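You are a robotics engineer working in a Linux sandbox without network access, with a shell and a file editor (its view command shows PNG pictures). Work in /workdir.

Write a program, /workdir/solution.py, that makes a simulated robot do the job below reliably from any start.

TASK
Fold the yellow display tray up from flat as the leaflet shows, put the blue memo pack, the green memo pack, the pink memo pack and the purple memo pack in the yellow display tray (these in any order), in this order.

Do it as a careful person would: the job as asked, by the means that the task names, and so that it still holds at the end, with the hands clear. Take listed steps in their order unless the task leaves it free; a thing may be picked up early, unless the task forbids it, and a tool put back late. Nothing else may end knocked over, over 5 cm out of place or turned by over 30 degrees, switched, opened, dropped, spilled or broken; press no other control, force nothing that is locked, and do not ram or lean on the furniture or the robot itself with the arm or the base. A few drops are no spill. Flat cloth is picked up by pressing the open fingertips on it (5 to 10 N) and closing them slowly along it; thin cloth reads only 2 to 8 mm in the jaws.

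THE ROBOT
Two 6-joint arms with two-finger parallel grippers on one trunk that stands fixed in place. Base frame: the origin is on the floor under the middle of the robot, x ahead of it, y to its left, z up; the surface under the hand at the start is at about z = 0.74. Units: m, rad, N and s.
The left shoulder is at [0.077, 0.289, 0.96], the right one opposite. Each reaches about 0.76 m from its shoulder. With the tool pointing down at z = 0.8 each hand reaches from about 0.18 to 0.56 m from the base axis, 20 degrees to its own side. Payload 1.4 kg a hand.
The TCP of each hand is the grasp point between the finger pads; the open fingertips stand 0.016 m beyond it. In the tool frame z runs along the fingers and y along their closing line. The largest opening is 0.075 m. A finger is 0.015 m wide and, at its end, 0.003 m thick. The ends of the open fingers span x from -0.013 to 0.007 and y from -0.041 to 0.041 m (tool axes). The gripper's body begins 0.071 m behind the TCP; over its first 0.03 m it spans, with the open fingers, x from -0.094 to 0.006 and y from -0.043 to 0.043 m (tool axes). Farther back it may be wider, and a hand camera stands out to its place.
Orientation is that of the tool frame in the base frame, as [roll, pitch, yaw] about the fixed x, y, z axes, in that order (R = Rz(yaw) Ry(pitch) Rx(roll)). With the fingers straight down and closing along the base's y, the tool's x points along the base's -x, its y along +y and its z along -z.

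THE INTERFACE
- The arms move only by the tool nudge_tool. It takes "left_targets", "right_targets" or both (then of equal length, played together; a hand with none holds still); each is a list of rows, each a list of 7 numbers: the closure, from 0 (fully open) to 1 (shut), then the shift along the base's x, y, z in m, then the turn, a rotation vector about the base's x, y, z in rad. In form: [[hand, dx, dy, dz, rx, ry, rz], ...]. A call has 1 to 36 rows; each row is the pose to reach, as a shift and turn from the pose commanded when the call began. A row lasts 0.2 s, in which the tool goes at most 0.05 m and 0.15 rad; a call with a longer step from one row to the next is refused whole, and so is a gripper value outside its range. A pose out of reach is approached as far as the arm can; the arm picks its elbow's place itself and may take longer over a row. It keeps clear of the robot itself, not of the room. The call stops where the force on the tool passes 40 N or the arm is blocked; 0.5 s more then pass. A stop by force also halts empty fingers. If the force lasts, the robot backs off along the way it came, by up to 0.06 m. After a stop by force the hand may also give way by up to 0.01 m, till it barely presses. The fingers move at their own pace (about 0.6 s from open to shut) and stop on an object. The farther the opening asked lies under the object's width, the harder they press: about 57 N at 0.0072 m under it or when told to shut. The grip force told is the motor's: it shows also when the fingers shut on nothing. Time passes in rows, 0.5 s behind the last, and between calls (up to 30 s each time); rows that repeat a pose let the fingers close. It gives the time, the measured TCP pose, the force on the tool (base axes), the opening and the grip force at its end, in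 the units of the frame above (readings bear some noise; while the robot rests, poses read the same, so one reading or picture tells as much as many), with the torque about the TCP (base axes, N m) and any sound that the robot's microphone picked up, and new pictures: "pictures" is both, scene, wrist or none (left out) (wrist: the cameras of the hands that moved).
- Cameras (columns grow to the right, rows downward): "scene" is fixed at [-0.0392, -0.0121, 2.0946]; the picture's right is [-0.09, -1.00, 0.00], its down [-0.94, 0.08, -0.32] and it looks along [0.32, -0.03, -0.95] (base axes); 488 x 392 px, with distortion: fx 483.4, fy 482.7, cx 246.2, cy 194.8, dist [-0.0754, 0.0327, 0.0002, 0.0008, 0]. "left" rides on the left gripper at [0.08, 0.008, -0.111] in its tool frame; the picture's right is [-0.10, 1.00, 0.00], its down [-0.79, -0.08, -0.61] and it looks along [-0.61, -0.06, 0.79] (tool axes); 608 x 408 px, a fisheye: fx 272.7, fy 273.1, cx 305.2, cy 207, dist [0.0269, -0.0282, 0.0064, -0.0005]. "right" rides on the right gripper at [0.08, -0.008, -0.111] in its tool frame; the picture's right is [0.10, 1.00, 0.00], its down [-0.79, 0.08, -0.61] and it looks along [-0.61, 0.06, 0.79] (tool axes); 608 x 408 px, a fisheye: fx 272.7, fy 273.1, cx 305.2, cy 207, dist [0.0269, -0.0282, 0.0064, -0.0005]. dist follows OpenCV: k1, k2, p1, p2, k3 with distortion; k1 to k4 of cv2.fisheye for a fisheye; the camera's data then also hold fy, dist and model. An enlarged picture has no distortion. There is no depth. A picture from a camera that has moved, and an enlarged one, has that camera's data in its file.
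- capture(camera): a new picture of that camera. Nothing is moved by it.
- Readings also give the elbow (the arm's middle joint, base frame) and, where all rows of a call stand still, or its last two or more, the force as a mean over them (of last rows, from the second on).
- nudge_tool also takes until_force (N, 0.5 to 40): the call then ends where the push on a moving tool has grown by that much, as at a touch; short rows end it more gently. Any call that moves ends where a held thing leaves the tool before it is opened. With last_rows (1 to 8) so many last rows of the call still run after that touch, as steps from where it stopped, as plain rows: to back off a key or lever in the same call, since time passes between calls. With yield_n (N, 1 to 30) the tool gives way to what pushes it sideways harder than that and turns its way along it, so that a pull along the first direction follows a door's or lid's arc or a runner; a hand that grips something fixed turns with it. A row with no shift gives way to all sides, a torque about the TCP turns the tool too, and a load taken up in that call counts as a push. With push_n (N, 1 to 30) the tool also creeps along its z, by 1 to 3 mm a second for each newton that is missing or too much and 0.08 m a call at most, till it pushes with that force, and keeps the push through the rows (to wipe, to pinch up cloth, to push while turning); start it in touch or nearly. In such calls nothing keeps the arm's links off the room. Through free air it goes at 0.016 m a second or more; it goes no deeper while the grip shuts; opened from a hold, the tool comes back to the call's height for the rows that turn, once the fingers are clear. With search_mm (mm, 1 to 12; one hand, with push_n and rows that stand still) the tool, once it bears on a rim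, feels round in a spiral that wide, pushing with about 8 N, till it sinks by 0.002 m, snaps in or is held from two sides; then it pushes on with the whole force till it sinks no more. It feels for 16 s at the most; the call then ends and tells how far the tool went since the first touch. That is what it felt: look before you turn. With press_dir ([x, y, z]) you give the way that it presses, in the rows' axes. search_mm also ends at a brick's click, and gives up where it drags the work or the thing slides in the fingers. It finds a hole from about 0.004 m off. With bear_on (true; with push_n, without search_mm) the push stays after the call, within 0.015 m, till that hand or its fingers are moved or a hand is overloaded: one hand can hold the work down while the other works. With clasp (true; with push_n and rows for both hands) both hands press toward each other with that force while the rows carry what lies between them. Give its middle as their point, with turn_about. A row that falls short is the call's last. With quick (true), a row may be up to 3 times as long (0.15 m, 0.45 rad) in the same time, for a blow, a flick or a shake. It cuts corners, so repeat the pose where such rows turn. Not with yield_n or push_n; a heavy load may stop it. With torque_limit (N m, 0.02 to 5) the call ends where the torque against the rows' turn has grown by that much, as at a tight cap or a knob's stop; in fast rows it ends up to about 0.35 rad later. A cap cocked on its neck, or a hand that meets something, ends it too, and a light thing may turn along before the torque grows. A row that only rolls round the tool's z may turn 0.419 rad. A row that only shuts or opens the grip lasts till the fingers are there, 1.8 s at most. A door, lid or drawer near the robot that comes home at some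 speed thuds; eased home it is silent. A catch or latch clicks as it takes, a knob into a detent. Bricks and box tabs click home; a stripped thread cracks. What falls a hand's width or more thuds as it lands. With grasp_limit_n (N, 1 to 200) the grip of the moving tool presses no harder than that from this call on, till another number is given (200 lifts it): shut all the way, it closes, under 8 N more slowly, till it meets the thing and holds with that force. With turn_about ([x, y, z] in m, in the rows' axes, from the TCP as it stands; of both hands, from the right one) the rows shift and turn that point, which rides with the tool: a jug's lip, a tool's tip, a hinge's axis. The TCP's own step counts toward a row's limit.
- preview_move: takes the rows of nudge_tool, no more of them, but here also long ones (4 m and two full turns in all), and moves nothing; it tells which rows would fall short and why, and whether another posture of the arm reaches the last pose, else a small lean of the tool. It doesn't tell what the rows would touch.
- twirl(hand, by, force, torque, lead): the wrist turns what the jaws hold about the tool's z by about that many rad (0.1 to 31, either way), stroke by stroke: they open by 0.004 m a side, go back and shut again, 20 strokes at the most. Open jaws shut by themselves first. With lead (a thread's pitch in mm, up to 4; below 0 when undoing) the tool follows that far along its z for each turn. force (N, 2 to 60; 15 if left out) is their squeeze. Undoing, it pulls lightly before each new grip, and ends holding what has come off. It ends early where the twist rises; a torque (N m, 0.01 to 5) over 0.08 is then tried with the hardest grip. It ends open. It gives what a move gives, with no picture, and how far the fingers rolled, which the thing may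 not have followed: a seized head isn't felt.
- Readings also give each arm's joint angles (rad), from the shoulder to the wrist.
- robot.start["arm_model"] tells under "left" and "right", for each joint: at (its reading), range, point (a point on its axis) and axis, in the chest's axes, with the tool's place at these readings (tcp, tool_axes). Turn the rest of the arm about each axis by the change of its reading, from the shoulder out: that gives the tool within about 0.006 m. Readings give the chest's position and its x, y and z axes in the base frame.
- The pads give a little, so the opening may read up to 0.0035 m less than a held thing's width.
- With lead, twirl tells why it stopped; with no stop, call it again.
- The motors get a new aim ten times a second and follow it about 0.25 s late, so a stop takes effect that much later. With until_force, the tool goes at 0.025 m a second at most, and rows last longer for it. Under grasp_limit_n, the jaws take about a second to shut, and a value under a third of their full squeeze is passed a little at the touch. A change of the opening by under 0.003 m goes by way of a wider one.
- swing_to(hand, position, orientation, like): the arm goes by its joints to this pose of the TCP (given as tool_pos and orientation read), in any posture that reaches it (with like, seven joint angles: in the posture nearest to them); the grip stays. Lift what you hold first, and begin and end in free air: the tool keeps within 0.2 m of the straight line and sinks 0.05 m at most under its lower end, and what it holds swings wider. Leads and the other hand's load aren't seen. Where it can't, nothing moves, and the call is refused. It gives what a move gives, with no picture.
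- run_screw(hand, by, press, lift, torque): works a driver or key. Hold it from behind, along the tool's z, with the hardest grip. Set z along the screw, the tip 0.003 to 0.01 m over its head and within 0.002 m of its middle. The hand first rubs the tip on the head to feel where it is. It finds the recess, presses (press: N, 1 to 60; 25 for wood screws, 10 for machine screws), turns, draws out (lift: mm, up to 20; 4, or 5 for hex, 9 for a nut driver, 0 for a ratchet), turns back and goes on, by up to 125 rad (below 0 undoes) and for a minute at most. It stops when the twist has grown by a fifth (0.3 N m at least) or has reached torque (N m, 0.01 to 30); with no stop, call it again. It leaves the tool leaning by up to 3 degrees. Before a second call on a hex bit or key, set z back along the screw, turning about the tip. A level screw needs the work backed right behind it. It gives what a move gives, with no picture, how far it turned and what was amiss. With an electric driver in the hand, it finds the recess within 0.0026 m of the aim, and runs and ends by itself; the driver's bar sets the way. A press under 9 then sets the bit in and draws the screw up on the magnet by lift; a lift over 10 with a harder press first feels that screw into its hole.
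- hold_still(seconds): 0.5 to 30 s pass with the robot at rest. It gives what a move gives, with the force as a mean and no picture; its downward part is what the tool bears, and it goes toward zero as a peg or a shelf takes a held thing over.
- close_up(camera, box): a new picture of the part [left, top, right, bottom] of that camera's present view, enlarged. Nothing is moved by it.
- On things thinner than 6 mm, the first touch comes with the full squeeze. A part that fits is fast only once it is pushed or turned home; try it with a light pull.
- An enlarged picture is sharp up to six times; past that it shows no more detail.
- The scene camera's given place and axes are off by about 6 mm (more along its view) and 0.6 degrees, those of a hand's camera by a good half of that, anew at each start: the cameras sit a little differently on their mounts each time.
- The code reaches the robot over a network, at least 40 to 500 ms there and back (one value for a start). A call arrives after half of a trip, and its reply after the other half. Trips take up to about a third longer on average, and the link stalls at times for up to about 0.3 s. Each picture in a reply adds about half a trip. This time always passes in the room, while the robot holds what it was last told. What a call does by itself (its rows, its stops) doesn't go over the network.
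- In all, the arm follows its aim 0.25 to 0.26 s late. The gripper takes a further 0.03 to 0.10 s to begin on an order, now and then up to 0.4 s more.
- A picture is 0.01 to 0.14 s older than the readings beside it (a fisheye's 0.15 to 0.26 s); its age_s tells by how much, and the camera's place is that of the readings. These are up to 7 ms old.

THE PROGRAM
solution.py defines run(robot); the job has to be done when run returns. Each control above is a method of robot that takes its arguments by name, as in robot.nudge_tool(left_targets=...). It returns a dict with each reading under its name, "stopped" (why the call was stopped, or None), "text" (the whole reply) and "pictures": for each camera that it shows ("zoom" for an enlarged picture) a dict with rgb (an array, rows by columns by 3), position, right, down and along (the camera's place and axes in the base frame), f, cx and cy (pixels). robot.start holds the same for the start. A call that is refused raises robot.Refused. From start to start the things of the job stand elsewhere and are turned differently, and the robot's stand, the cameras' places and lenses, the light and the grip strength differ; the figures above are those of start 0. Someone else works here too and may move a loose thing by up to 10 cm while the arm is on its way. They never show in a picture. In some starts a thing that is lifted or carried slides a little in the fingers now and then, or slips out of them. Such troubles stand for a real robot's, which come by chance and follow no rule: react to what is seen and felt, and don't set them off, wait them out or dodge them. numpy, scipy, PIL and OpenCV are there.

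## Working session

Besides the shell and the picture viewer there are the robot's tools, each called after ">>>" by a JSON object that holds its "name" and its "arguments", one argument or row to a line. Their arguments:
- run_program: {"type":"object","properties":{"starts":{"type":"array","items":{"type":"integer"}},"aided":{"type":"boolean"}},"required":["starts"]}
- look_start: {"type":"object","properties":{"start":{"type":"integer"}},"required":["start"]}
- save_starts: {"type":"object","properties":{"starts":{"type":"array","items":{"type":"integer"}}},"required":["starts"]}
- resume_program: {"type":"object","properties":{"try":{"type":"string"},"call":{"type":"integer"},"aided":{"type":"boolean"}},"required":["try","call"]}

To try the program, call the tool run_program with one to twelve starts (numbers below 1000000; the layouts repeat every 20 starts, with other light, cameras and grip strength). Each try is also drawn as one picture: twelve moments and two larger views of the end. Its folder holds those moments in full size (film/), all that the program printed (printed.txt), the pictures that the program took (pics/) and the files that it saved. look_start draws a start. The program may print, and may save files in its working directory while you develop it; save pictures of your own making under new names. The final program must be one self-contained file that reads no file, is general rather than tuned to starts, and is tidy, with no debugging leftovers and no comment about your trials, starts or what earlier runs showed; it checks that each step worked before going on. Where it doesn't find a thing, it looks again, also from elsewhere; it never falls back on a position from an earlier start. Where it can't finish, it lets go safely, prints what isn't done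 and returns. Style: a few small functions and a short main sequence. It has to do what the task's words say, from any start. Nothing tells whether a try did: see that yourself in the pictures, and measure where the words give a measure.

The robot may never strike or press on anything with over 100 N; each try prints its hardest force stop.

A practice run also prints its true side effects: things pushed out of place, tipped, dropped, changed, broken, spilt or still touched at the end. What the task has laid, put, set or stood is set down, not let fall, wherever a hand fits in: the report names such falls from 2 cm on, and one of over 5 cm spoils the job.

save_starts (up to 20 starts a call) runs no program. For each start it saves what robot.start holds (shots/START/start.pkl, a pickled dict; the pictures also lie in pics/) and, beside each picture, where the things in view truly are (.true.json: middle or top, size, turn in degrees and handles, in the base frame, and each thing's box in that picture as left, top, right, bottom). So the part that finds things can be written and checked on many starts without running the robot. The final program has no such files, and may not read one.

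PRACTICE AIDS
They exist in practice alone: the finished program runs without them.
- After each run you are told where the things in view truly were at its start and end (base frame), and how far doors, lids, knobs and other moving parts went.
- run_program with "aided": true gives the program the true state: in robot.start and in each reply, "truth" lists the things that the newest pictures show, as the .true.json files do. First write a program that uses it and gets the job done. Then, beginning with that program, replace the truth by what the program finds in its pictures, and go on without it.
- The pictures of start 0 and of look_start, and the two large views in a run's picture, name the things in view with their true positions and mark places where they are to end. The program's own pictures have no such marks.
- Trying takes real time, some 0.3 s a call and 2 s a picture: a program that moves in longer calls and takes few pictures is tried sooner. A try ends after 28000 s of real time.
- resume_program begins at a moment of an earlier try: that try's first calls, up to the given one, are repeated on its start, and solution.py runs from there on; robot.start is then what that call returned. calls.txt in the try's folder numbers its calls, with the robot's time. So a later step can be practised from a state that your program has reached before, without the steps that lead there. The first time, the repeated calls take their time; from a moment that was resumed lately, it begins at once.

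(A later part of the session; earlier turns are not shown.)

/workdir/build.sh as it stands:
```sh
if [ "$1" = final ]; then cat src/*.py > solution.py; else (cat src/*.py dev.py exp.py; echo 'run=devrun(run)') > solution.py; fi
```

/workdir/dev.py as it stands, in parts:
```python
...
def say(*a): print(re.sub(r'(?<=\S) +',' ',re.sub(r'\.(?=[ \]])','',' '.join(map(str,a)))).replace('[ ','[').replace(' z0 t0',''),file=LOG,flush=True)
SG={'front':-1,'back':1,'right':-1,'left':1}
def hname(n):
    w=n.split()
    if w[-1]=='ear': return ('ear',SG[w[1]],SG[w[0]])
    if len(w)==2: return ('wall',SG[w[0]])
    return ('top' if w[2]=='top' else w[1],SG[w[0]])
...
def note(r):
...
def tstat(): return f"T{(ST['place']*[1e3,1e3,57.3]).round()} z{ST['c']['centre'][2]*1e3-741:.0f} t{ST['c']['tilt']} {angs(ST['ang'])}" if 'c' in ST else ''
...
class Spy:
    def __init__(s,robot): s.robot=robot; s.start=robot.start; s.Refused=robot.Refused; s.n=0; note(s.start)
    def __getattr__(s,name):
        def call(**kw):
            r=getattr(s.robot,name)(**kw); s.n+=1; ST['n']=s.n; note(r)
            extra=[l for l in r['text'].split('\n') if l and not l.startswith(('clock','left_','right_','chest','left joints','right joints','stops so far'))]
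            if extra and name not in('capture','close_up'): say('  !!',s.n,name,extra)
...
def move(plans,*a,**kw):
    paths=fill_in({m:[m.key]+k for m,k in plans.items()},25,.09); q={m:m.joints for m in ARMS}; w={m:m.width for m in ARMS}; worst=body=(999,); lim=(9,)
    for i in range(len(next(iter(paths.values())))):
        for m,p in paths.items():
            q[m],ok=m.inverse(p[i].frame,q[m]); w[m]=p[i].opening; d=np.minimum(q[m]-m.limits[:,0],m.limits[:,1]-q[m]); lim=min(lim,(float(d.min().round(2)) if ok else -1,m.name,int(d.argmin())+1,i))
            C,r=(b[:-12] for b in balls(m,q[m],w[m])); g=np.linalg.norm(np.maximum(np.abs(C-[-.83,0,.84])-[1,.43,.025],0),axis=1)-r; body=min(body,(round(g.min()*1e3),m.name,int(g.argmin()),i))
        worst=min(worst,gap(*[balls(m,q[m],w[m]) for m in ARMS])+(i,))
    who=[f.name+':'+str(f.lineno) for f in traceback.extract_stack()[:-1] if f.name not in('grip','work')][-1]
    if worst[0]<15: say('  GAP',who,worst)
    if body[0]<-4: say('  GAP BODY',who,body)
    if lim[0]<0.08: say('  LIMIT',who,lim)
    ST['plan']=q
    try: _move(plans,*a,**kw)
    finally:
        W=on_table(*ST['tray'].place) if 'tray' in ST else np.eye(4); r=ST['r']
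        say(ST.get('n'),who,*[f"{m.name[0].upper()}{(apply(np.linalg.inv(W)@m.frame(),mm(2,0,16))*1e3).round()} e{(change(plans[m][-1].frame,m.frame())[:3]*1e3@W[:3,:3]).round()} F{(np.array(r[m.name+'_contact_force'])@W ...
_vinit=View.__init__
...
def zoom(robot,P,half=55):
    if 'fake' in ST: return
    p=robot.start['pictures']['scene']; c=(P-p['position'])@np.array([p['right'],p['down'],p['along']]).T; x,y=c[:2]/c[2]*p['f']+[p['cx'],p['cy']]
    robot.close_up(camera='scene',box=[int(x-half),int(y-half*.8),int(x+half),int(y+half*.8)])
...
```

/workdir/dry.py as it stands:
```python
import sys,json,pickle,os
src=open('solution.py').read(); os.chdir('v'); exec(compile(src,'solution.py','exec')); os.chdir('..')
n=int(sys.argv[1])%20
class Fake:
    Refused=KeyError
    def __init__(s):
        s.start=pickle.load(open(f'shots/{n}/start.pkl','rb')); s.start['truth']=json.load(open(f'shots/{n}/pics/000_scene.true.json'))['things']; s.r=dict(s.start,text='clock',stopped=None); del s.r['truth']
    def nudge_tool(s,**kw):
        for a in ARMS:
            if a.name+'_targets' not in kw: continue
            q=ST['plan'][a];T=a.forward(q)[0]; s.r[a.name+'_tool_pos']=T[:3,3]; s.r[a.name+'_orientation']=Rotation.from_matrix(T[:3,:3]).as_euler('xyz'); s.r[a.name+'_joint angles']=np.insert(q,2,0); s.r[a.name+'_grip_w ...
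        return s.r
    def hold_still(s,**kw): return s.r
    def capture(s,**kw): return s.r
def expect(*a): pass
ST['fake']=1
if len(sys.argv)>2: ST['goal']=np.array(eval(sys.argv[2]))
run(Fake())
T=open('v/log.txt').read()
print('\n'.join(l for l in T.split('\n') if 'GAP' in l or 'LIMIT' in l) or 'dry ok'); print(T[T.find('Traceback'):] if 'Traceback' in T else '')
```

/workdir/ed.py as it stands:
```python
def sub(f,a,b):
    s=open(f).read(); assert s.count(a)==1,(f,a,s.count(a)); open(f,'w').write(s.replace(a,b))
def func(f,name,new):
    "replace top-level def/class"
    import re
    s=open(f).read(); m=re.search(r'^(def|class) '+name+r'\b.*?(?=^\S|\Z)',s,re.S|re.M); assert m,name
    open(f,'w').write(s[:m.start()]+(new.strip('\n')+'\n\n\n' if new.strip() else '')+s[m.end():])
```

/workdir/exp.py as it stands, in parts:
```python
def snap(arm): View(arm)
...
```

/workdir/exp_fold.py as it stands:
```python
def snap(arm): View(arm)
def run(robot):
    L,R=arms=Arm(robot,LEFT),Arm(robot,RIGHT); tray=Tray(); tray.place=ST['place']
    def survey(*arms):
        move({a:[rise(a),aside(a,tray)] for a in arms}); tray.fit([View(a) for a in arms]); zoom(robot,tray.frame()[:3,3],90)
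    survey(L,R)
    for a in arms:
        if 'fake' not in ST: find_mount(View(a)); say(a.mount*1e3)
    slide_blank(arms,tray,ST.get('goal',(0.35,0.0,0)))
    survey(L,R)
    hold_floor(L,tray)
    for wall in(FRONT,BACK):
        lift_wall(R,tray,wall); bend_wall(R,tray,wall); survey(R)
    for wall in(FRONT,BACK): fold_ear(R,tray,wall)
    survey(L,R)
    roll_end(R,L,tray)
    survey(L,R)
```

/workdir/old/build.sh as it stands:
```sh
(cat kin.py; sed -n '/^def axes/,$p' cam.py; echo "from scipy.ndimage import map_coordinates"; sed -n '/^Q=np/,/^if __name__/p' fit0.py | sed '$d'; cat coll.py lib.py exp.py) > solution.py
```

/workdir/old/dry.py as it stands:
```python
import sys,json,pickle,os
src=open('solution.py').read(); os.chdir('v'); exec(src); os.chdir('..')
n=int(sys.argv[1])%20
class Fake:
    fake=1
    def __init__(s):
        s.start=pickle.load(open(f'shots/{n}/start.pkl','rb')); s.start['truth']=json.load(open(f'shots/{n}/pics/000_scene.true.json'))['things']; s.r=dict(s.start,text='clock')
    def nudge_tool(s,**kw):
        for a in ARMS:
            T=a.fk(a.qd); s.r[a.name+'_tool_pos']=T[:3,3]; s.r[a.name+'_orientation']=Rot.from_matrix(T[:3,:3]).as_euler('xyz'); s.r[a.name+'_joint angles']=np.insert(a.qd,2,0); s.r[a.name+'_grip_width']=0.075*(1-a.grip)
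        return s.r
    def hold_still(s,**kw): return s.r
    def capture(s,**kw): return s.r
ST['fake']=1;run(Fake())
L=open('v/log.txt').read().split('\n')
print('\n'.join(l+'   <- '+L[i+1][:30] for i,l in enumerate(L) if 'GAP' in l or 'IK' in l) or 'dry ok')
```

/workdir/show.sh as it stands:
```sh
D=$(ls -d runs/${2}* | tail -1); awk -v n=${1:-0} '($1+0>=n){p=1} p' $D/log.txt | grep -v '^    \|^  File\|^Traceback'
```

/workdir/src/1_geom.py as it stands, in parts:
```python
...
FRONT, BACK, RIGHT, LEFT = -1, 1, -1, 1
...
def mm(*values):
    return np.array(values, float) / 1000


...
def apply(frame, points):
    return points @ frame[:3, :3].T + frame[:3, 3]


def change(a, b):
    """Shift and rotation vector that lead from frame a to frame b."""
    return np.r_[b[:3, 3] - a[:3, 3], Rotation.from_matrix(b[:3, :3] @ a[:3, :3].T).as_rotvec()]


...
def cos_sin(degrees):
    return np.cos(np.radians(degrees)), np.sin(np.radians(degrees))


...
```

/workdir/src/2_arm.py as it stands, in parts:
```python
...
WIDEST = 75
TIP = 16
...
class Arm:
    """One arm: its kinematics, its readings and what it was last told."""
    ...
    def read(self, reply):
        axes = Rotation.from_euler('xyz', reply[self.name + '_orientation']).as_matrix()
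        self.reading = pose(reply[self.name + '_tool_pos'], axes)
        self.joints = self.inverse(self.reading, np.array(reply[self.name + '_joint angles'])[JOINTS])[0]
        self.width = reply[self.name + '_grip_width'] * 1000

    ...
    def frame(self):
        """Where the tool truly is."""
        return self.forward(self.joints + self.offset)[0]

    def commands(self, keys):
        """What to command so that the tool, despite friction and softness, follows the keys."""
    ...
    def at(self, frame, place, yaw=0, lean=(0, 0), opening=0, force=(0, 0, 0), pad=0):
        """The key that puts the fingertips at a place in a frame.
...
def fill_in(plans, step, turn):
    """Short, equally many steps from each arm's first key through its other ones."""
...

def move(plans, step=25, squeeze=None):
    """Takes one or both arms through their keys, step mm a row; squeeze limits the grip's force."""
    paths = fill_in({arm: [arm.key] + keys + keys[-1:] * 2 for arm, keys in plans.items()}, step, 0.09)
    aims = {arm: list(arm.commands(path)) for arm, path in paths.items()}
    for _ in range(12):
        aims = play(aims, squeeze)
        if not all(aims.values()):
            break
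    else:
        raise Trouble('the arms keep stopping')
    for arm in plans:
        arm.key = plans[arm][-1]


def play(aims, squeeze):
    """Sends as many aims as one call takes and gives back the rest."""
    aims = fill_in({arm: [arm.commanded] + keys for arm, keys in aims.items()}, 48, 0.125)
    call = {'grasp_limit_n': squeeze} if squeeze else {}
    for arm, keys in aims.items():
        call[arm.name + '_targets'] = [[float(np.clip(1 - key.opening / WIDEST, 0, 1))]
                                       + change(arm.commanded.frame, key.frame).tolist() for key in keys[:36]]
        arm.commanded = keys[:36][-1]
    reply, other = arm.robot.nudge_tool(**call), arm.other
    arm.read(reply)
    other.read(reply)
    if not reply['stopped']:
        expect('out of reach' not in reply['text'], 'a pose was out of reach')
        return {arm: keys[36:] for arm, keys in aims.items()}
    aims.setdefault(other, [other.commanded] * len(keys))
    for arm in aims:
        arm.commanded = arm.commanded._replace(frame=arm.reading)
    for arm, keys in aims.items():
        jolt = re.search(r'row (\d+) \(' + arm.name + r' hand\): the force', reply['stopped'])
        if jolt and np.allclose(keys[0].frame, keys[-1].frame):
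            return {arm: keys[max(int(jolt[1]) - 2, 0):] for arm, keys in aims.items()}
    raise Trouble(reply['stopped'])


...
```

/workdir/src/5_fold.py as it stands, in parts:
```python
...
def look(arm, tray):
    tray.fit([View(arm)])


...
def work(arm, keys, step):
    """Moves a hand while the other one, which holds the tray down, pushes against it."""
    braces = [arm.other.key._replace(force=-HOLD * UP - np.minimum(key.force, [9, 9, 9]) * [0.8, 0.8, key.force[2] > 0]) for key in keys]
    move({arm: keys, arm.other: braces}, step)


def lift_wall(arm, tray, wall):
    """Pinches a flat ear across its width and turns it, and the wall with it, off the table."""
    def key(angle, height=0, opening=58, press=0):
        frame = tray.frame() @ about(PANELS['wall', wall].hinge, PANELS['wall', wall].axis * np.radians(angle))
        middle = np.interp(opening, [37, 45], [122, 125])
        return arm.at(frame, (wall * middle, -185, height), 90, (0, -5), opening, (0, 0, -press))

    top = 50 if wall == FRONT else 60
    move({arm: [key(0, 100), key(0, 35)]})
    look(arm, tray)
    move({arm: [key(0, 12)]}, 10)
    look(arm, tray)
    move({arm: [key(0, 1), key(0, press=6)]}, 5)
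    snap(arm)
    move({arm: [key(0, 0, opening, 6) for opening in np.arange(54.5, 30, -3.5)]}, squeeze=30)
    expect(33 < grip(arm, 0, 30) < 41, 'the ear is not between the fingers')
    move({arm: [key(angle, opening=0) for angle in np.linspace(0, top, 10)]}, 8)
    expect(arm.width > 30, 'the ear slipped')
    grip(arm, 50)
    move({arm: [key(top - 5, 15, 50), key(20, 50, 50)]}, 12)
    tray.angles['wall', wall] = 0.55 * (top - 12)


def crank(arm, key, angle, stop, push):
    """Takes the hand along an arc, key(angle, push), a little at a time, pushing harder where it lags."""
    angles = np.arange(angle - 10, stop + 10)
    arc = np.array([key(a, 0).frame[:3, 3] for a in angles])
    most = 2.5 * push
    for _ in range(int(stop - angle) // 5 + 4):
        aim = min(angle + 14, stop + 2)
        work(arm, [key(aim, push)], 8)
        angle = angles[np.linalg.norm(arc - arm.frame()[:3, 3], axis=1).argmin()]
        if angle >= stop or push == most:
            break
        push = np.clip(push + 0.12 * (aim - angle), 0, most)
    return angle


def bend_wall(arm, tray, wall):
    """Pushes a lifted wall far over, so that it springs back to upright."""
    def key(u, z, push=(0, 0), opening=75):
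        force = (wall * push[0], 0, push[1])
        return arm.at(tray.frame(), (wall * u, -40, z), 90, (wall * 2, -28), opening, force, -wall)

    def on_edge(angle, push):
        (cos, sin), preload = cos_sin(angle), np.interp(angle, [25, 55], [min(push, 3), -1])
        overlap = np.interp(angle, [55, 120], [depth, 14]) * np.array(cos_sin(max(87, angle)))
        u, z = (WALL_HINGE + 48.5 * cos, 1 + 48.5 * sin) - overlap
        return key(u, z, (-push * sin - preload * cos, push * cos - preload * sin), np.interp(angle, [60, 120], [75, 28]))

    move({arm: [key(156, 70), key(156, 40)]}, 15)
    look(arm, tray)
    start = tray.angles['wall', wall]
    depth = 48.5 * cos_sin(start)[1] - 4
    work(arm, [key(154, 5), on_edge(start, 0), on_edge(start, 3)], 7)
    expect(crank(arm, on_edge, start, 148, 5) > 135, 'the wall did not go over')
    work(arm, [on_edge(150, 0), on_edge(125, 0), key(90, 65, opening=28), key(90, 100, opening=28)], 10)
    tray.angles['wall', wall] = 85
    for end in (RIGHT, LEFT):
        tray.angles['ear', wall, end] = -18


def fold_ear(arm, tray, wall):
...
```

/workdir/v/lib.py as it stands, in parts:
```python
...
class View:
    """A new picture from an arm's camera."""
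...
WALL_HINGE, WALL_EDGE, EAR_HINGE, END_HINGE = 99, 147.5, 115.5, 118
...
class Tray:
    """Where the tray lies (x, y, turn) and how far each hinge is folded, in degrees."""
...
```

```bash
cd /workdir && python3 - <<'E'
from ed import *
f='src/5_fold.py'
func(f,'bend_wall','''
def bend_wall(arm, tray, wall):
    """Pushes a lifted wall far over, so that it springs back to upright."""
    def key(u, z, push=(0, 0)):
        force = (wall * push[0], 0, push[1])
        return arm.at(tray.frame(), (wall * u, -40, z), 90, (wall * 2, -28), WIDEST, force, -wall)

    def on_edge(angle, push):
        (cos, sin), preload = cos_sin(angle), np.interp(angle, [25, 55, 90], [min(push, 3), -1, 0])
        overlap = np.interp(angle, [45, 80], [depth, 9]) * np.array(cos_sin(max(88, angle)))
        u, z = (WALL_HINGE + 48.5 * cos, 2 + 48.5 * sin) - overlap
        return key(u, z, (-push * sin - preload * cos, push * cos - preload * sin))

    move({arm: [key(156, 70), key(156, 40)]}, 15)
    look(arm, tray)
    start = tray.angles['wall', wall]
    depth = min(48.5 * cos_sin(start)[1] - 3, 14)
    work(arm, [key(154, 7), on_edge(start, 0), on_edge(start, 3)], 7)
    expect(crank(arm, on_edge, start, 138, 6) > 130, 'the wall did not go over')
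    work(arm, [on_edge(150, 17)] * 12 + [on_edge(150, 0), on_edge(125, 0), key(95, 65), key(95, 100)], 10)
    tray.angles['wall', wall] = 87
    for end in (RIGHT, LEFT):
        tray.angles['ear', wall, end] = -17
''')
sub('dev.py',"w{m.width:.1f}\" for m in plans]","w{m.width:.1f}\" for m in list(plans)[:1 if brace else 2]]")
sub('dev.py',"    if worst[0]<15","    brace=traceback.extract_stack()[-2].name=='work'\n    if worst[0]<15")
E
sh build.sh && python3 dry.py 10
```

```text
  GAP BODY bend_wall:542 (-5, 'right', 5, 8)
```

>>> {"name": "run_program", "arguments": {
  "starts": [10],
  "aided": true
}}

```text
start 10: the program ran to its end; ended at 146 s after 74 calls; force stops 0; side effects: display is still touched; display back is still touched; picture: runs/034_start10/film.png
truly, at the start (base frame, m): yellow display tray middle [0.407, -0.028, 0.741], turned -75.0 degrees; blue memo pack middle [0.265, 0.334, 0.754], turned 126.0 degrees; yellow display tray inside top [0.411, -0.027, 0.743], turned -75.0 degrees; green memo pack middle [0.515, 0.284, 0.754], turned 143.0 degrees; pink memo pack middle [0.274, -0.313, 0.754], turned -170.0 degrees; purple memo pack middle [0.532, -0.32, 0.754], turned -156.0 degrees; yellow display tray front wall middle [0.288, -0.06, 0.741], turned to 0.0 degrees (shut 90.0, open 0.0); yellow display tray right front ear middle [0.331, -0.214, 0.741], turned to 0.0 degrees (shut 90.0, open 0.0); yellow display tray left front ear middle [0.249, 0.095, 0.741], turned to 0.0 degrees (shut 90.0, open 0.0); yellow display tray right outer wall middle [0.444, -0.166, 0.741], turned to 0.0 degrees (shut 90.0, open 0.0); yellow display tray right wall top middle [0.451, -0.192, 0.741], turned to 0.0 degrees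 (shut 90.0, open 0.0); yellow display tray left outer wall middle [0.371, 0.109, 0.741], turned to 0.0 degrees (shut 90.0, open 0.0); yellow display tray left wall top middle [0.364, 0.136, 0.741], turned to 0.0 degrees (shut 90.0, open 0.0); yellow display tray right inner wall middle [0.458, -0.218, 0.741], turned to 0.0 degrees (shut 90.0, open 0.0); yellow display tray left inner wall middle [0.357, 0.162, 0.741], turned to 0.0 degrees (shut 90.0, open 0.0); yellow display tray back wall middle [0.526, 0.004, 0.741], turned to 0.0 degrees (shut 90.0, open 0.0)
truly, at the end (base frame, m): yellow display tray middle [0.349, -0.003, 0.741], turned -93.0 degrees; blue memo pack middle [0.265, 0.334, 0.754], turned 126.0 degrees; yellow display tray inside top [0.353, -0.004, 0.743], turned -93.0 degrees; green memo pack middle [0.515, 0.284, 0.754], turned 143.0 degrees; pink memo pack middle [0.274, -0.313, 0.754], turned -170.0 degrees; purple memo pack middle [0.532, -0.32, 0.754], turned -156.0 degrees; yellow display tray back wall middle [0.448, -0.009, 0.766], turned to 88.2 degrees (shut 90.0, open 0.0); yellow display tray left outer wall middle [0.357, 0.139, 0.742], turned to 0.1 degrees (shut 90.0, open 0.0); yellow display tray left wall top middle [0.358, 0.166, 0.742], turned to -0.0 degrees (shut 90.0, open 0.0); yellow display tray right back ear middle [0.438, -0.168, 0.764], turned to 1.1 degrees (shut 90.0, open 0.0); yellow display tray front wall middle [0.248, 0.002, 0.766], turned to 84.7 degrees (shut 90.0, open 0.0); yellow display tray right outer wall middle [0.341, -0.146, 0.742], turned to 0.2 degrees (shut 90.0, open 0.0); yellow display tray left inner wall middle [0.36, 0.193, 0.742], turned to -0.0 degrees (shut 90.0, open 0.0);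 yellow display tray right wall top middle [0.339, -0.173, 0.742], turned to -0.2 degrees (shut 90.0, open 0.0); yellow display tray left back ear middle [0.457, 0.151, 0.764], turned to 0.0 degrees (shut 90.0, open 0.0); yellow display tray left front ear middle [0.245, 0.161, 0.763], turned to -15.8 degrees (shut 90.0, open 0.0)
truly, parts that move: yellow display tray front wall turns from 90 (shut) to 0 (open) degrees: 0 at the start, 0 to 136.5 on the way, 84.7 at the end; yellow display tray right front ear turns from 90 (shut) to 0 (open) degrees: 0 at the start, -15.9 to 0.1 on the way, -15.9 at the end; yellow display tray left front ear turns from 90 (shut) to 0 (open) degrees: 0 at the start, -15.9 to 0 on the way, -15.8 at the end; yellow display tray right outer wall turns from 90 (shut) to 0 (open) degrees: 0 at the start, 0 to 0.2 on the way, 0.2 at the end; yellow display tray right wall top turns from 90 (shut) to 0 (open) degrees: 0 at the start, -0.2 to 0 on the way, -0.2 at the end; yellow display tray left outer wall turns from 90 (shut) to 0 (open) degrees: 0 at the start, 0 to 0.1 on the way, 0.1 at the end; yellow display tray left wall top turns from 90 (shut) to 0 (open) degrees: 0 at the start, 0 to 0 on the way, -0 at the end; yellow display tray right inner wall turns from 90 (shut) to 0 (open) degrees: 0 at the start, 0 to 0.4 on the way, 0.1 at the end
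EXC
```

```bash
cd /workdir && sh show.sh 33 | sed 's/ rfe=-1. lfe=-1.//'
```

```text
33 bend_wall:546 R[-102 -40 10] e[4 0 3] F[-6 -3 2] w75.0 T[358 -2 1] fw=21
34 crank:522 R[-97 -39 19] e[3 1 2] F[-6 -1 -5] w75.0 T[358 -2 1] fw=32
35 crank:522 R[-90 -40 28] e[-0 1 -1] F[-5 1 -7] w75.0 T[358 -2 1] fw=46
36 crank:522 R[-82 -40 34] e[-1 0 -2] F[-6 0 -8] w75.0 T[358 -2 1] fw=58
37 crank:522 R[-72 -41 39] e[0 -1 -2] F[-8 -3 -3] w75.0 T[358 -2 1] fw=73
38 crank:522 R[-59 -41 42] e[2 -1 -0] F[-11 -2 -1] w75.0 T[358 -2 1] fw=88
39 crank:522 R[-56 -42 40] e[-6 -1 -1] F[-10 -2 2] w75.0 T[358 -2 1] fw=92
40 crank:522 R[-48 -43 40] e[-1 -2 0] F[-9 -2 2] w75.0 T[358 -2 1] fw=104
41 crank:522 R[-37 -43 36] e[2 -2 -0] F[-8 -3 5] w75.0 T[358 -2 1] fw=124
42 crank:522 R[-32 -43 30] e[-1 -2 2] F[-7 -4 9] w75.0 T[358 -2 1] fw=136 rfe=-2 lfe=-2
43 crank:522 R[-32 -43 30] e[-1 -2 1] F[-6 -5 8] w75.0 T[358 -2 1] fw=136 rfe=-4 lfe=-4
44 bend_wall:548 R[-58 -42 100] e[-0 -2 -1] F[-1 -0 -3] w75.0 T[358 -2 1] fw=85
45 survey:717 R[-21 -172 170] e[-1 -2 -0] F[-4 -2 -1] w75.0 T[358 -2 1] fw=85
   fit [46] r 225 196 d [1.1 4.9 1.3] [356 -4 1] fw=83 off [-0 -0.4 -0.2 1.2 1.7 1.6]
48 lift_wall:500 R[125 -185 34] e[-0 0 -1] F[1 1 1] w58.0 T[358 -2 1] fw=85
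   fit [49] r 151 144 d [0.3 2.2 -1.1] [355 -7 1] fw=84 off [0.1 -0.2 -0.1 1.1 2.1 1.9]
50 lift_wall:502 R[125 -184 13] e[-0 1 1] F[1 0 2] w58.0 T[358 -2 1] fw=85
   fit [51] r 149 142 d [0.3 0.1 0.2] [355 -7 1] fw=84 off [0.1 -0.2 -0.2 1.2 2.1 1.9]
52 lift_wall:504 R[126 -185 4] e[1 0 4] F[-0 1 10] w58.0 T[358 -2 1] fw=85
54 lift_wall:506 R[124 -183 2] e[1 2 2] F[3 3 5] w37.0 T[359 -2 1] fw=85
55 lift_wall:507 R[122 -182 1] e[0 3 1] F[-5 -2 8] w37.0 T[359 -2 1] fw=85
56 lift_wall:508 R[113 -181 22] e[1 4 1] F[2 1 3] w37.0 T[359 -2 1] fw=85 bw=59
57 lift_wall:510 R[116 -184 27] e[4 1 6] F[1 2 4] w49.9 T[359 -2 1] fw=85 bw=27
58 lift_wall:511 R[108 -184 58] e[1 0 2] F[-5 -2 1] w49.9 T[359 -2 1] fw=85 bw=27
59 bend_wall:542 R[119 -41 42] e[0 -0 0] F[0 -0 2] w72.9 T[359 -2 1] fw=85 bw=27
   fit [60] r 109 106 d [-1.3 -2.6 -0.9] [355 -6 1] fw=84 bw=27 off [0 -0.2 -0.1 1.5 2.3 2 ]
61 bend_wall:546 R[103 -42 10] e[-1 -2 -1] F[8 1 -3] w73.2 T[359 -2 1] fw=85 bw=32
62 crank:522 R[93 -42 23] e[-5 -1 2] F[10 2 -4] w73.3 T[359 -2 1] fw=85 bw=50
63 crank:522 R[83 -42 29] e[-2 -2 -4] F[10 1 -6] w73.3 T[359 -2 1] fw=85 bw=65
64 crank:522 R[69 -42 34] e[-6 -2 -5] F[9 2 -6] w73.3 T[359 -2 1] fw=85 bw=82
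65 crank:522 R[61 -44 35] e[0 -4 -8] F[11 2 -4] w73.3 T[357 -3 0] fw=85 bw=89
66 crank:522 R[55 -46 35] e[3 -6 -7] F[11 -0 -3] w73.5 T[354 -4 -1] fw=85 bw=91
67 crank:522 R[51 -46 34] e[7 -6 -5] F[11 0 -2] w73.5 T[354 -4 -1] fw=85 bw=96
68 crank:522 R[50 -46 33] e[10 -5 -3] F[13 1 -1] w73.6 T[353 -4 -2] fw=85 bw=96
69 crank:522 R[50 -46 33] e[11 -6 -2] F[13 -0 -0] w73.6 T[353 -4 -2] fw=85 bw=96
70 crank:522 R[47 -46 32] e[9 -6 -3] F[14 1 1] w73.8 T[352 -4 -2] fw=85 bw=97
71 crank:522 R[46 -46 31] e[10 -6 -2] F[14 -1 2] w73.8 T[352 -4 -2] fw=85 bw=97
72 crank:522 R[44 -48 30] e[9 -7 -2] F[15 0 4] w74.0 T[352 -4 -2] fw=85 bw=97
73 crank:522 R[43 -48 29] e[11 -7 0] F[14 -1 6] w73.8 T[352 -3 -2] fw=85 bw=97
  !! 74 nudge_tool ['stopped in row 3 (right hand): the arm was blocked (hand on something outside); the commanded pose is now the measured one']
74 crank:522 R[54 -48 31] e[22 -8 2] F[1 -2 -0] w73.1 T[350 -3 -3] fw=85 bw=90
<run_path>.Trouble: stopped in row 3 (right hand): the arm was blocked (hand on something outside); the commanded pose is now the measured one
```

```bash
cd /workdir && python3 - <<'E'
from ed import *
f='src/5_fold.py'
func(f,'bend_wall','''
def bend_wall(arm, tray, wall):
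    """Pushes a lifted wall far over, so that it springs back to upright."""
    def key(u, z, push=(0, 0), slope=88, opening=70):
        force = (wall * push[0], 0, push[1])
        return arm.at(tray.frame(), (wall * u, -40, z), 90, (wall * (90 - slope), -28), opening, force, -wall)

    def on_edge(angle, push):
        (cos, sin), preload = cos_sin(angle), np.interp(angle, [25, 55, 110, 130], [min(push, 3), 0, 0, 3])
        slope = np.interp(angle, [60, 100, 140], [88, 112, 100])
        u, z = (WALL_HINGE + 48.5 * cos, 2 + 48.5 * sin) - 13 * np.array(cos_sin(max(slope, angle)))
        force = (-push * sin - preload * cos, push * cos - preload * sin)
        return key(u, z, force, slope, np.interp(angle, [45, 100], [70, 30]))

    move({arm: [key(156, 70), key(156, 40)]}, 15)
    look(arm, tray)
    start = tray.angles['wall', wall]
    work(arm, [key(154, 7), on_edge(start, 0), on_edge(start, 3)], 7)
    expect(crank(arm, on_edge, start, 138, 6) > 130, 'the wall did not go over')
    work(arm, [on_edge(150, 15)] * 12 + [on_edge(150, 0), on_edge(125, 0), key(95, 65, opening=30), key(95, 100, opening=30)], 10)
    tray.angles['wall', wall] = 87
    for end in (RIGHT, LEFT):
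        tray.angles['ear', wall, end] = -17
''')
sub(f,"key(a, 0).frame[:3, 3] for","apply(key(a, 0).frame, mm(0, 0, TIP)) for")
sub(f,"arc - arm.frame()[:3, 3]","arc - apply(arm.frame(), mm(0, 0, TIP))")
E
python3 - <<'E'
exec(open('/workdir/off.py').read())
for a in range(20,160,10):
    sl=np.interp(a,[60,100,140],[88,112,100]); op=np.interp(a,[45,100],[70,30]); c,s=cos_sin(a)
    p=np.array([99+48.5*c,2+48.5*s])-13*np.array(cos_sin(max(sl,a))); print(a,p,p+op/2*np.array(cos_sin(sl+90)),end='; ')
E
```

```text
20 [144.1   5.6] [109.1   6.8]; 30 [140.5  13.3] [105.6  14.5]; 40 [135.7  20.2] [100.7  21.4]; 50 [129.7  26.2] [96.6 27.3]; 60 [122.8  31. ] [93.3 32. ]; 70 [116.5  34.6] [90.6 32.8]; 80 [109.7  37. ] [87.7 33.1]; 90 [102.6  38. ] [84.7 32.9]; 100 [95.4 37.7] [81.5 32.1]; 110 [86.9 35.4] [72.7 30.5]; 120 [81.3 32.7] [66.8 28.6]; 130 [76.2 29.2] [61.6 25.8]; 140 [71.8 24.8] [57.  22.2]; 150 [68.3 19.7] [53.5 17.1]; 
```

```bash
cd /workdir && python3 - <<'E'
from ed import *
f='src/5_fold.py'
func(f,'crank','''
def crank(arm, key, pad, angle, stop, push):
    """Takes a fingertip along an arc, key(angle, push), a little at a time, pushing harder where it lags."""
    def tip(frame, opening, force=None):
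        return apply(frame, mm(0, -arm.side * pad * opening / 2, TIP))

    angles, most = np.arange(angle - 10, stop + 10), 2 * push
    arc = np.array([tip(*key(a, 0)) for a in angles])
    for _ in range(int(stop - angle) // 5 + 4):
        aim = min(angle + 14, stop + 3)
        work(arm, [key(aim, push)], 8)
        angle = angles[np.linalg.norm(arc - tip(arm.frame(), arm.width), axis=1).argmin()]
        if angle >= stop:
            break
        push = np.clip(push + 0.12 * (aim - angle), 0, most)
    return angle
''')
sub(f,"on_edge, start, 138","on_edge, -wall, start, 136")
E
sh build.sh && python3 dry.py 10
```

```text
  GAP BODY bend_wall:545 (-5, 'right', 5, 8)
```

>>> {"name": "run_program", "arguments": {
  "starts": [10],
  "aided": true
}}

```text
start 10: the program ran to its end; ended at 43 s after 26 calls; force stops 1, the hardest at 40 N; side effects: display is still touched; display right front ear is still touched; picture: runs/035_start10/film.png
truly, at the start (base frame, m): yellow display tray middle [0.407, -0.028, 0.741], turned -75.0 degrees; blue memo pack middle [0.265, 0.334, 0.754], turned 126.0 degrees; yellow display tray inside top [0.411, -0.027, 0.743], turned -75.0 degrees; green memo pack middle [0.515, 0.284, 0.754], turned 143.0 degrees; pink memo pack middle [0.274, -0.313, 0.754], turned -170.0 degrees; purple memo pack middle [0.532, -0.32, 0.754], turned -156.0 degrees; yellow display tray front wall middle [0.288, -0.06, 0.741], turned to 0.0 degrees (shut 90.0, open 0.0); yellow display tray right front ear middle [0.331, -0.214, 0.741], turned to 0.0 degrees (shut 90.0, open 0.0); yellow display tray left front ear middle [0.249, 0.095, 0.741], turned to 0.0 degrees (shut 90.0, open 0.0); yellow display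 tray right outer wall middle [0.444, -0.166, 0.741], turned to 0.0 degrees (shut 90.0, open 0.0); yellow display tray right wall top middle [0.451, -0.192, 0.741], turned to 0.0 degrees (shut 90.0, open 0.0); yellow display tray left outer wall middle [0.371, 0.109, 0.741], turned to 0.0 degrees (shut 90.0, open 0.0); yellow display tray left wall top middle [0.364, 0.136, 0.741], turned to 0.0 degrees (shut 90.0, open 0.0); yellow display tray right inner wall middle [0.458, -0.218, 0.741], turned to 0.0 degrees (shut 90.0, open 0.0); yellow display tray left inner wall middle [0.357, 0.162, 0.741], turned to 0.0 degrees (shut 90.0, open 0.0); yellow display tray back wall middle [0.526, 0.004, 0.741], turned to 0.0 degrees (shut 90.0, open 0.0)
truly, at the end (base frame, m): yellow display tray middle [0.361, -0.003, 0.741], turned -89.0 degrees; blue memo pack middle [0.265, 0.334, 0.754], turned 126.0 degrees; yellow display tray inside top [0.365, -0.003, 0.743], turned -89.0 degrees; green memo pack middle [0.515, 0.284, 0.754], turned 143.0 degrees; pink memo pack middle [0.274, -0.313, 0.754], turned -170.0 degrees; purple memo pack middle [0.532, -0.32, 0.754], turned -156.0 degrees; yellow display tray right front ear middle [0.243, -0.166, 0.742], turned to -0.0 degrees (shut 90.0, open 0.0); yellow display tray left outer wall middle [0.358, 0.139, 0.742], turned to 0.1 degrees (shut 90.0, open 0.0); yellow display tray left wall top middle [0.357, 0.167, 0.742], turned to -0.0 degrees (shut 90.0, open 0.0); yellow display tray right wall top middle [0.365, -0.173, 0.742], turned to -0.2 degrees (shut 90.0, open 0.0); yellow display tray right inner wall middle [0.366, -0.2, 0.742], turned to 0.3 degrees (shut 90.0, open 0.0); yellow display tray right outer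 wall middle [0.364, -0.145, 0.742], turned to 0.0 degrees (shut 90.0, open 0.0); yellow display tray back wall middle [0.484, 0.0, 0.742], turned to 0.1 degrees (shut 90.0, open 0.0); yellow display tray front wall middle [0.238, -0.006, 0.742], turned to 0.1 degrees (shut 90.0, open 0.0); yellow display tray left inner wall middle [0.356, 0.194, 0.742], turned to -0.0 degrees (shut 90.0, open 0.0); yellow display tray left back ear middle [0.479, 0.16, 0.742], turned to 0.1 degrees (shut 90.0, open 0.0)
truly, parts that move: yellow display tray front wall turns from 90 (shut) to 0 (open) degrees: 0 at the start, 0 to 0.1 on the way, 0.1 at the end; yellow display tray right front ear turns from 90 (shut) to 0 (open) degrees: 0 at the start, 0 to 0 on the way, -0 at the end; yellow display tray left front ear turns from 90 (shut) to 0 (open) degrees: 0 at the start, 0 to 0 on the way, 0 at the end; yellow display tray right outer wall turns from 90 (shut) to 0 (open) degrees: 0 at the start, 0 to 0.1 on the way, 0 at the end; yellow display tray right wall top turns from 90 (shut) to 0 (open) degrees: 0 at the start, -0.2 to 0 on the way, -0.2 at the end; yellow display tray left outer wall turns from 90 (shut) to 0 (open) degrees: 0 at the start, 0 to 0.1 on the way, 0.1 at the end; yellow display tray left wall top turns from 90 (shut) to 0 (open) degrees: 0 at the start, 0 to 0 on the way, -0 at the end; yellow display tray right inner wall turns from 90 (shut) to 0 (open) degrees: 0 at the start, 0 to 0.3 on the way, 0.3 at the end
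EXC
```

```bash
cd /workdir && sh show.sh 33 | sed 's/ rfe=-1. lfe=-1.//' | grep -v 'lift_wall\|fit'
```

```text
(no output)
```

```bash
cd /workdir && sh show.sh 24; grep -B2 -A1 -h "passed its limit" runs/01*/log.txt | cut -c1-200; tail -2 runs/035*/calls.txt | cut -c1-900
```

```text
24 lift_wall:504 R[-124 -185 4] e[0 0 4] F[-2 1 15] w57.8 T[361 -3 1] 
  !! 26 nudge_tool ['stopped in row 6 (right hand): the force on the tool passed its limit at 40 N (the readings are from after the stop); the commanded pose is now the measured one']
26 lift_wall:506 R[-120 -185 2] e[2 0 2] F[-1 1 2] w36.9 T[361 -3 1] 
<run_path>.Trouble: stopped in row 6 (right hand): the force on the tool passed its limit at 40 N (the readings are from after the stop); the commanded pose is now the measured one

45 [-123.1 -172.4   41.5] [-1.6 -3.1 -2.9] 0.0371 20.2
 tray [0.445, 0.046, 0.743] -111.0 1 {'fw': 1, 'lbe': 1, 'lfe': 1, 'low': 1, 'rfe': 34}
  !! 21.6 stopped in row 2 (left hand): the force on the tool passed its limit at 40 N (the readings are from after the stop); the commanded pose is now the measured one ['stops so far: 1, the hardest
--
  look right 196 0.11 sd 0.7 [  -2.6 -210.8   17.9] -> [  -2.3 -210.7   18. ]
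('down', -20, 7) [  -1.8 -228.     0.5] [-2.6 -3.1  7. ] [-6.3 19.4 -5.2] [ 1.4 -0.1 24.1] [0.447, 0.047, 0.741] -110.0 {}
  !! 32.5 stopped in row 6 (left hand): the force on the tool passed its limit at 40 N (the readings are from after the stop); the commanded pose is now the measured one ['stops so far: 1, the hardest
25 41.0 s capture
26 43.2 s nudge_tool
```

```bash
cd /workdir && python3 - <<'E'
from ed import *
f='src/2_arm.py'
func(f,'move','''
def move(plans, step=25, squeeze=None):
    """Takes one or both arms through their keys, step mm a row; squeeze limits the grip's force."""
    paths = fill_in({arm: [arm.key] + keys + keys[-1:] * 2 for arm, keys in plans.items()}, step, 0.09)
    aims, jolts = {arm: list(arm.commands(path)) for arm, path in paths.items()}, 0
    while all(aims.values()):
        aims, jolted = play(aims, squeeze)
        jolts += bool(jolted)
        expect(jolts < 3 and (step < 15 or jolted not in plans), 'a hand ran into something')
    for arm in plans:
        arm.key = plans[arm][-1]
''')
func(f,'play','''
def play(aims, squeeze):
    """Sends as many aims as one call takes. Gives back the rest, and the arm that a jolt has stopped, if any."""
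    aims = fill_in({arm: [arm.commanded] + keys for arm, keys in aims.items()}, 48, 0.125)
    call = {'grasp_limit_n': squeeze} if squeeze else {}
    for arm, keys in aims.items():
        call[arm.name + '_targets'] = [[float(np.clip(1 - key.opening / WIDEST, 0, 1))]
                                       + change(arm.commanded.frame, key.frame).tolist() for key in keys[:36]]
        arm.commanded = keys[:36][-1]
    reply = arm.robot.nudge_tool(**call)
    arm.read(reply)
    arm.other.read(reply)
    if not reply['stopped']:
        expect('out of reach' not in reply['text'], 'a pose was out of reach')
        return {arm: keys[36:] for arm, keys in aims.items()}, None
    aims.setdefault(arm.other, [arm.other.commanded] * len(keys))
    for arm in aims:
        arm.commanded = arm.commanded._replace(frame=arm.reading)
    jolt = re.search(r'row (\\d+) \\((\\w+) hand\\): the force', reply['stopped'])
    expect(jolt, reply['stopped'])
    return {arm: keys[max(int(jolt[1]) - 2, 0):] for arm, keys in aims.items()}, arm if arm.name == jolt[2] else arm.other
''')
sub('src/5_fold.py',"-3.5)]}, squeeze=30)","-3.5)]}, 5, 30)")
sub('src/5_fold.py',"key(0, press=6)","key(0, press=4)")
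sub('src/5_fold.py',"key(0, 0, opening, 6)","key(0, 0, opening, 4)")
sub('src/5_fold.py',"    snap(arm)\n    move({arm: [key(0, 0, op","    move({arm: [key(0, 0, op")
E
sh build.sh && python3 dry.py 10
```

```text
  GAP BODY bend_wall:540 (-5, 'right', 5, 8)
```

>>> {"name": "run_program", "arguments": {
  "starts": [10],
  "aided": true
}}

```text
start 10: the program ran to its end; ended at 141 s after 70 calls; force stops 0; side effects: display is still touched; display back is still touched; picture: runs/036_start10/film.png
truly, at the start (base frame, m): yellow display tray middle [0.407, -0.028, 0.741], turned -75.0 degrees; blue memo pack middle [0.265, 0.334, 0.754], turned 126.0 degrees; yellow display tray inside top [0.411, -0.027, 0.743], turned -75.0 degrees; green memo pack middle [0.515, 0.284, 0.754], turned 143.0 degrees; pink memo pack middle [0.274, -0.313, 0.754], turned -170.0 degrees; purple memo pack middle [0.532, -0.32, 0.754], turned -156.0 degrees; yellow display tray front wall middle [0.288, -0.06, 0.741], turned to 0.0 degrees (shut 90.0, open 0.0); yellow display tray right front ear middle [0.331, -0.214, 0.741], turned to 0.0 degrees (shut 90.0, open 0.0); yellow display tray left front ear middle [0.249, 0.095, 0.741], turned to 0.0 degrees (shut 90.0, open 0.0); yellow display tray right outer wall middle [0.444, -0.166, 0.741], turned to 0.0 degrees (shut 90.0, open 0.0); yellow display tray right wall top middle [0.451, -0.192, 0.741], turned to 0.0 degrees (shut 90.0, open 0.0); yellow display tray left outer wall middle [0.371, 0.109, 0.741], turned to 0.0 degrees (shut 90.0, open 0.0); yellow display tray left wall top middle [0.364, 0.136, 0.741], turned to 0.0 degrees (shut 90.0, open 0.0); yellow display tray right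 inner wall middle [0.458, -0.218, 0.741], turned to 0.0 degrees (shut 90.0, open 0.0); yellow display tray left inner wall middle [0.357, 0.162, 0.741], turned to 0.0 degrees (shut 90.0, open 0.0); yellow display tray back wall middle [0.526, 0.004, 0.741], turned to 0.0 degrees (shut 90.0, open 0.0)
truly, at the end (base frame, m): yellow display tray middle [0.348, -0.004, 0.741], turned -94.0 degrees; blue memo pack middle [0.265, 0.334, 0.754], turned 126.0 degrees; yellow display tray inside top [0.352, -0.005, 0.743], turned -94.0 degrees; green memo pack middle [0.515, 0.284, 0.754], turned 143.0 degrees; pink memo pack middle [0.274, -0.313, 0.754], turned -170.0 degrees; purple memo pack middle [0.532, -0.32, 0.754], turned -156.0 degrees; yellow display tray back wall middle [0.448, -0.011, 0.766], turned to 87.3 degrees (shut 90.0, open 0.0); yellow display tray left outer wall middle [0.357, 0.138, 0.742], turned to 0.1 degrees (shut 90.0, open 0.0); yellow display tray right back ear middle [0.436, -0.17, 0.764], turned to 1.1 degrees (shut 90.0, open 0.0); yellow display tray left wall top middle [0.359, 0.165, 0.742], turned to -0.0 degrees (shut 90.0, open 0.0); yellow display tray front wall middle [0.246, 0.002, 0.765], turned to 82.0 degrees (shut 90.0, open 0.0); yellow display tray right outer wall middle [0.339, -0.147, 0.742], turned to 0.3 degrees (shut 90.0, open 0.0); yellow display tray left inner wall middle [0.361, 0.192, 0.742], turned to -0.0 degrees (shut 90.0, open 0.0); yellow display tray left back ear middle [0.458, 0.149, 0.764], turned to 0.1 degrees (shut 90.0, open 0.0); yellow display tray left front ear middle [0.253, 0.162, 0.764], turned to -4.1 degrees (shut 90.0, open 0.0); yellow display tray right wall top middle [0.337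, -0.174, 0.742], turned to -0.3 degrees (shut 90.0, open 0.0)
truly, parts that move: yellow display tray front wall turns from 90 (shut) to 0 (open) degrees: 0 at the start, 0 to 135.2 on the way, 82 at the end; yellow display tray right front ear turns from 90 (shut) to 0 (open) degrees: 0 at the start, -4.1 to 1 on the way, -4.1 at the end; yellow display tray left front ear turns from 90 (shut) to 0 (open) degrees: 0 at the start, -4.1 to 0.1 on the way, -4.1 at the end; yellow display tray right outer wall turns from 90 (shut) to 0 (open) degrees: 0 at the start, 0 to 0.3 on the way, 0.3 at the end; yellow display tray right wall top turns from 90 (shut) to 0 (open) degrees: 0 at the start, -0.3 to 0 on the way, -0.3 at the end; yellow display tray left outer wall turns from 90 (shut) to 0 (open) degrees: 0 at the start, 0 to 0.4 on the way, 0.1 at the end; yellow display tray left wall top turns from 90 (shut) to 0 (open) degrees: 0 at the start, 0 to 0 on the way, -0 at the end; yellow display tray right inner wall turns from 90 (shut) to 0 (open) degrees: 0 at the start, 0 to 0.2 on the way, 0.2 at the end
EXC
```

```bash
cd /workdir && sh show.sh 31 | sed 's/ rfe=-1. lfe=-1.//' | grep -v 'lift_wall\|fit'
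```

```text
32 bend_wall:543 R[-105 -40 10] e[4 0 3] F[-5 -3 2] w70.1 T[358 -4 1] fw=21
33 crank:519 R[-99 -40 19] e[4 0 2] F[-5 -1 -4] w70.2 T[358 -4 1] fw=33
34 crank:519 R[-96 -40 27] e[0 0 -2] F[-5 -1 -6] w65.5 T[358 -4 1] fw=44
35 crank:519 R[-91 -40 33] e[1 -0 1] F[-9 -3 -2] w55.9 T[358 -4 1] fw=60
36 crank:519 R[-88 -40 34] e[-1 -1 1] F[-10 -1 0] w44.9 T[359 -4 1] fw=75
37 crank:519 R[-78 -40 35] e[5 -1 2] F[-9 -4 3] w35.7 T[359 -4 1] fw=96
38 crank:519 R[-71 -40 33] e[0 -1 3] F[-8 -2 5] w30.1 T[359 -4 1] fw=109
39 crank:519 R[-72 -41 30] e[-8 -2 2] F[2 1 4] w30.1 T[359 -4 1] fw=108
40 crank:519 R[-71 -42 27] e[-7 -2 -0] F[-8 -3 8] w30.3 T[359 -4 1] fw=110
41 crank:519 R[-67 -42 26] e[-4 -2 -1] F[-1 2 6] w30.3 T[359 -4 1] fw=119
42 crank:519 R[-61 -42 23] e[-2 -2 -1] F[1 2 6] w30.1 T[359 -4 1] fw=134
43 crank:519 R[-61 -42 22] e[-3 -2 -0] F[1 0 7] w30.1 T[359 -4 1] fw=135
44 crank:519 R[-60 -42 22] e[-3 -3 -1] F[-0 2 7] w30.1 T[359 -4 1] fw=135 rfe=-2 lfe=-2
45 bend_wall:545 R[-81 -41 100] e[-1 -1 -1] F[0 -2 -3] w29.8 T[359 -4 1] fw=82 rfe=-4 lfe=-4
46 survey:714 R[-21 -172 170] e[-1 -2 -0] F[-4 -2 -2] w75.0 T[359 -4 1] fw=82 rfe=-4 lfe=-4
59 bend_wall:540 R[121 -39 42] e[-0 1 1] F[0 0 2] w69.6 T[359 -4 1] fw=82 rfe=-4 lfe=-4 bw=27
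61 bend_wall:543 R[104 -41 12] e[-2 -1 -0] F[9 2 -2] w69.9 T[359 -4 1] fw=82 rfe=-4 lfe=-4 bw=34
62 crank:519 R[93 -41 24] e[-6 -1 2] F[10 1 -3] w70.1 T[359 -4 1] fw=82 rfe=-4 lfe=-4 bw=52
63 crank:519 R[91 -41 29] e[-2 -1 -3] F[11 2 -5] w57.6 T[359 -4 1] fw=82 rfe=-4 lfe=-4 bw=66
64 crank:519 R[81 -40 30] e[-7 -1 -3] F[8 2 -3] w47.3 T[359 -4 1] fw=82 rfe=-4 lfe=-4 bw=88
65 crank:519 R[80 -43 29] e[-1 -4 -3] F[9 0 -3] w30.6 T[354 -5 -1] fw=82 rfe=-4 lfe=-4 bw=98
66 crank:519 R[76 -44 28] e[7 -5 -1] F[3 -1 0] w30.7 T[353 -4 -2] fw=82 rfe=-4 lfe=-4 bw=97
67 crank:519 R[74 -45 30] e[7 -5 1] F[6 0 -3] w30.7 T[352 -5 -2] fw=82 rfe=-4 lfe=-4 bw=97
68 crank:519 R[72 -45 28] e[6 -5 0] F[3 -2 4] w30.7 T[352 -5 -2] fw=82 rfe=-4 lfe=-4 bw=97
69 crank:519 R[72 -45 28] e[7 -5 0] F[3 -3 7] w30.9 T[352 -5 -2] fw=82 rfe=-4 lfe=-4 bw=97
  !! 70 nudge_tool ['stopped in row 3 (right hand): the arm was blocked (hand on something outside); the commanded pose is now the measured one']
70 crank:519 R[78 -47 31] e[14 -7 4] F[3 -1 0] w30.4 T[349 -4 -3] fw=82 rfe=-4 lfe=-4 bw=90
<run_path>.Trouble: stopped in row 3 (right hand): the arm was blocked (hand on something outside); the commanded pose is now the measured one
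```

```bash
cd /workdir && cp exp.py exp_fold.py && cat >> dev.py <<'E'
def snap(arm): View(arm)
def setup(robot,mounts=((1.5,-1.9,1.6),(-2,6.4,-2.9))):
    L,R=Arm(robot,LEFT),Arm(robot,RIGHT); L.other,R.other=R,L; tray=Tray(); tray.place=ST['place']; tray.angles.update(ST['ang']); L.mount,R.mount=mm(*mounts)
    return L,R,tray
E
python3 - <<'E'
from ed import *
sub('dev.py',"def __init__(s,robot): s.robot=robot; s.start=robot.start; s.Refused=robot.Refused; s.n=0; note(s.start)","""def __init__(s,robot):
        s.robot=robot; s.start=dict(robot.start); s.Refused=robot.Refused; s.n=0; note(s.start); s.start['pictures']=dict(s.start.get('pictures',{}))
        if 'left_tool_pos' not in s.start: s.start={**robot.hold_still(seconds=.5),**s.start}; s.n+=1
        for c in('scene','left','right'):
            if c not in s.start['pictures']: r=robot.capture(camera=c); s.n+=1; note(r); s.start['pictures'].update(r['pictures'])""")
E
cat > exp.py <<'E'
def run(robot):
    say(list(robot.start))
    L,R,tray=setup(robot); snap(L); snap(R)
    zoom(robot,apply(tray.frame(),mm(99,-100,20)),40)
    robot.close_up(camera='right',box=[100,60,400,300])
    robot.nudge_tool(right_targets=[[.3,.015*i,0,.012*i,0,0,0] for i in range(1,10)]); say(tstat())
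    robot.hold_still(seconds=3); say(tstat())
E
sh build.sh
```

```text
(no output)
```

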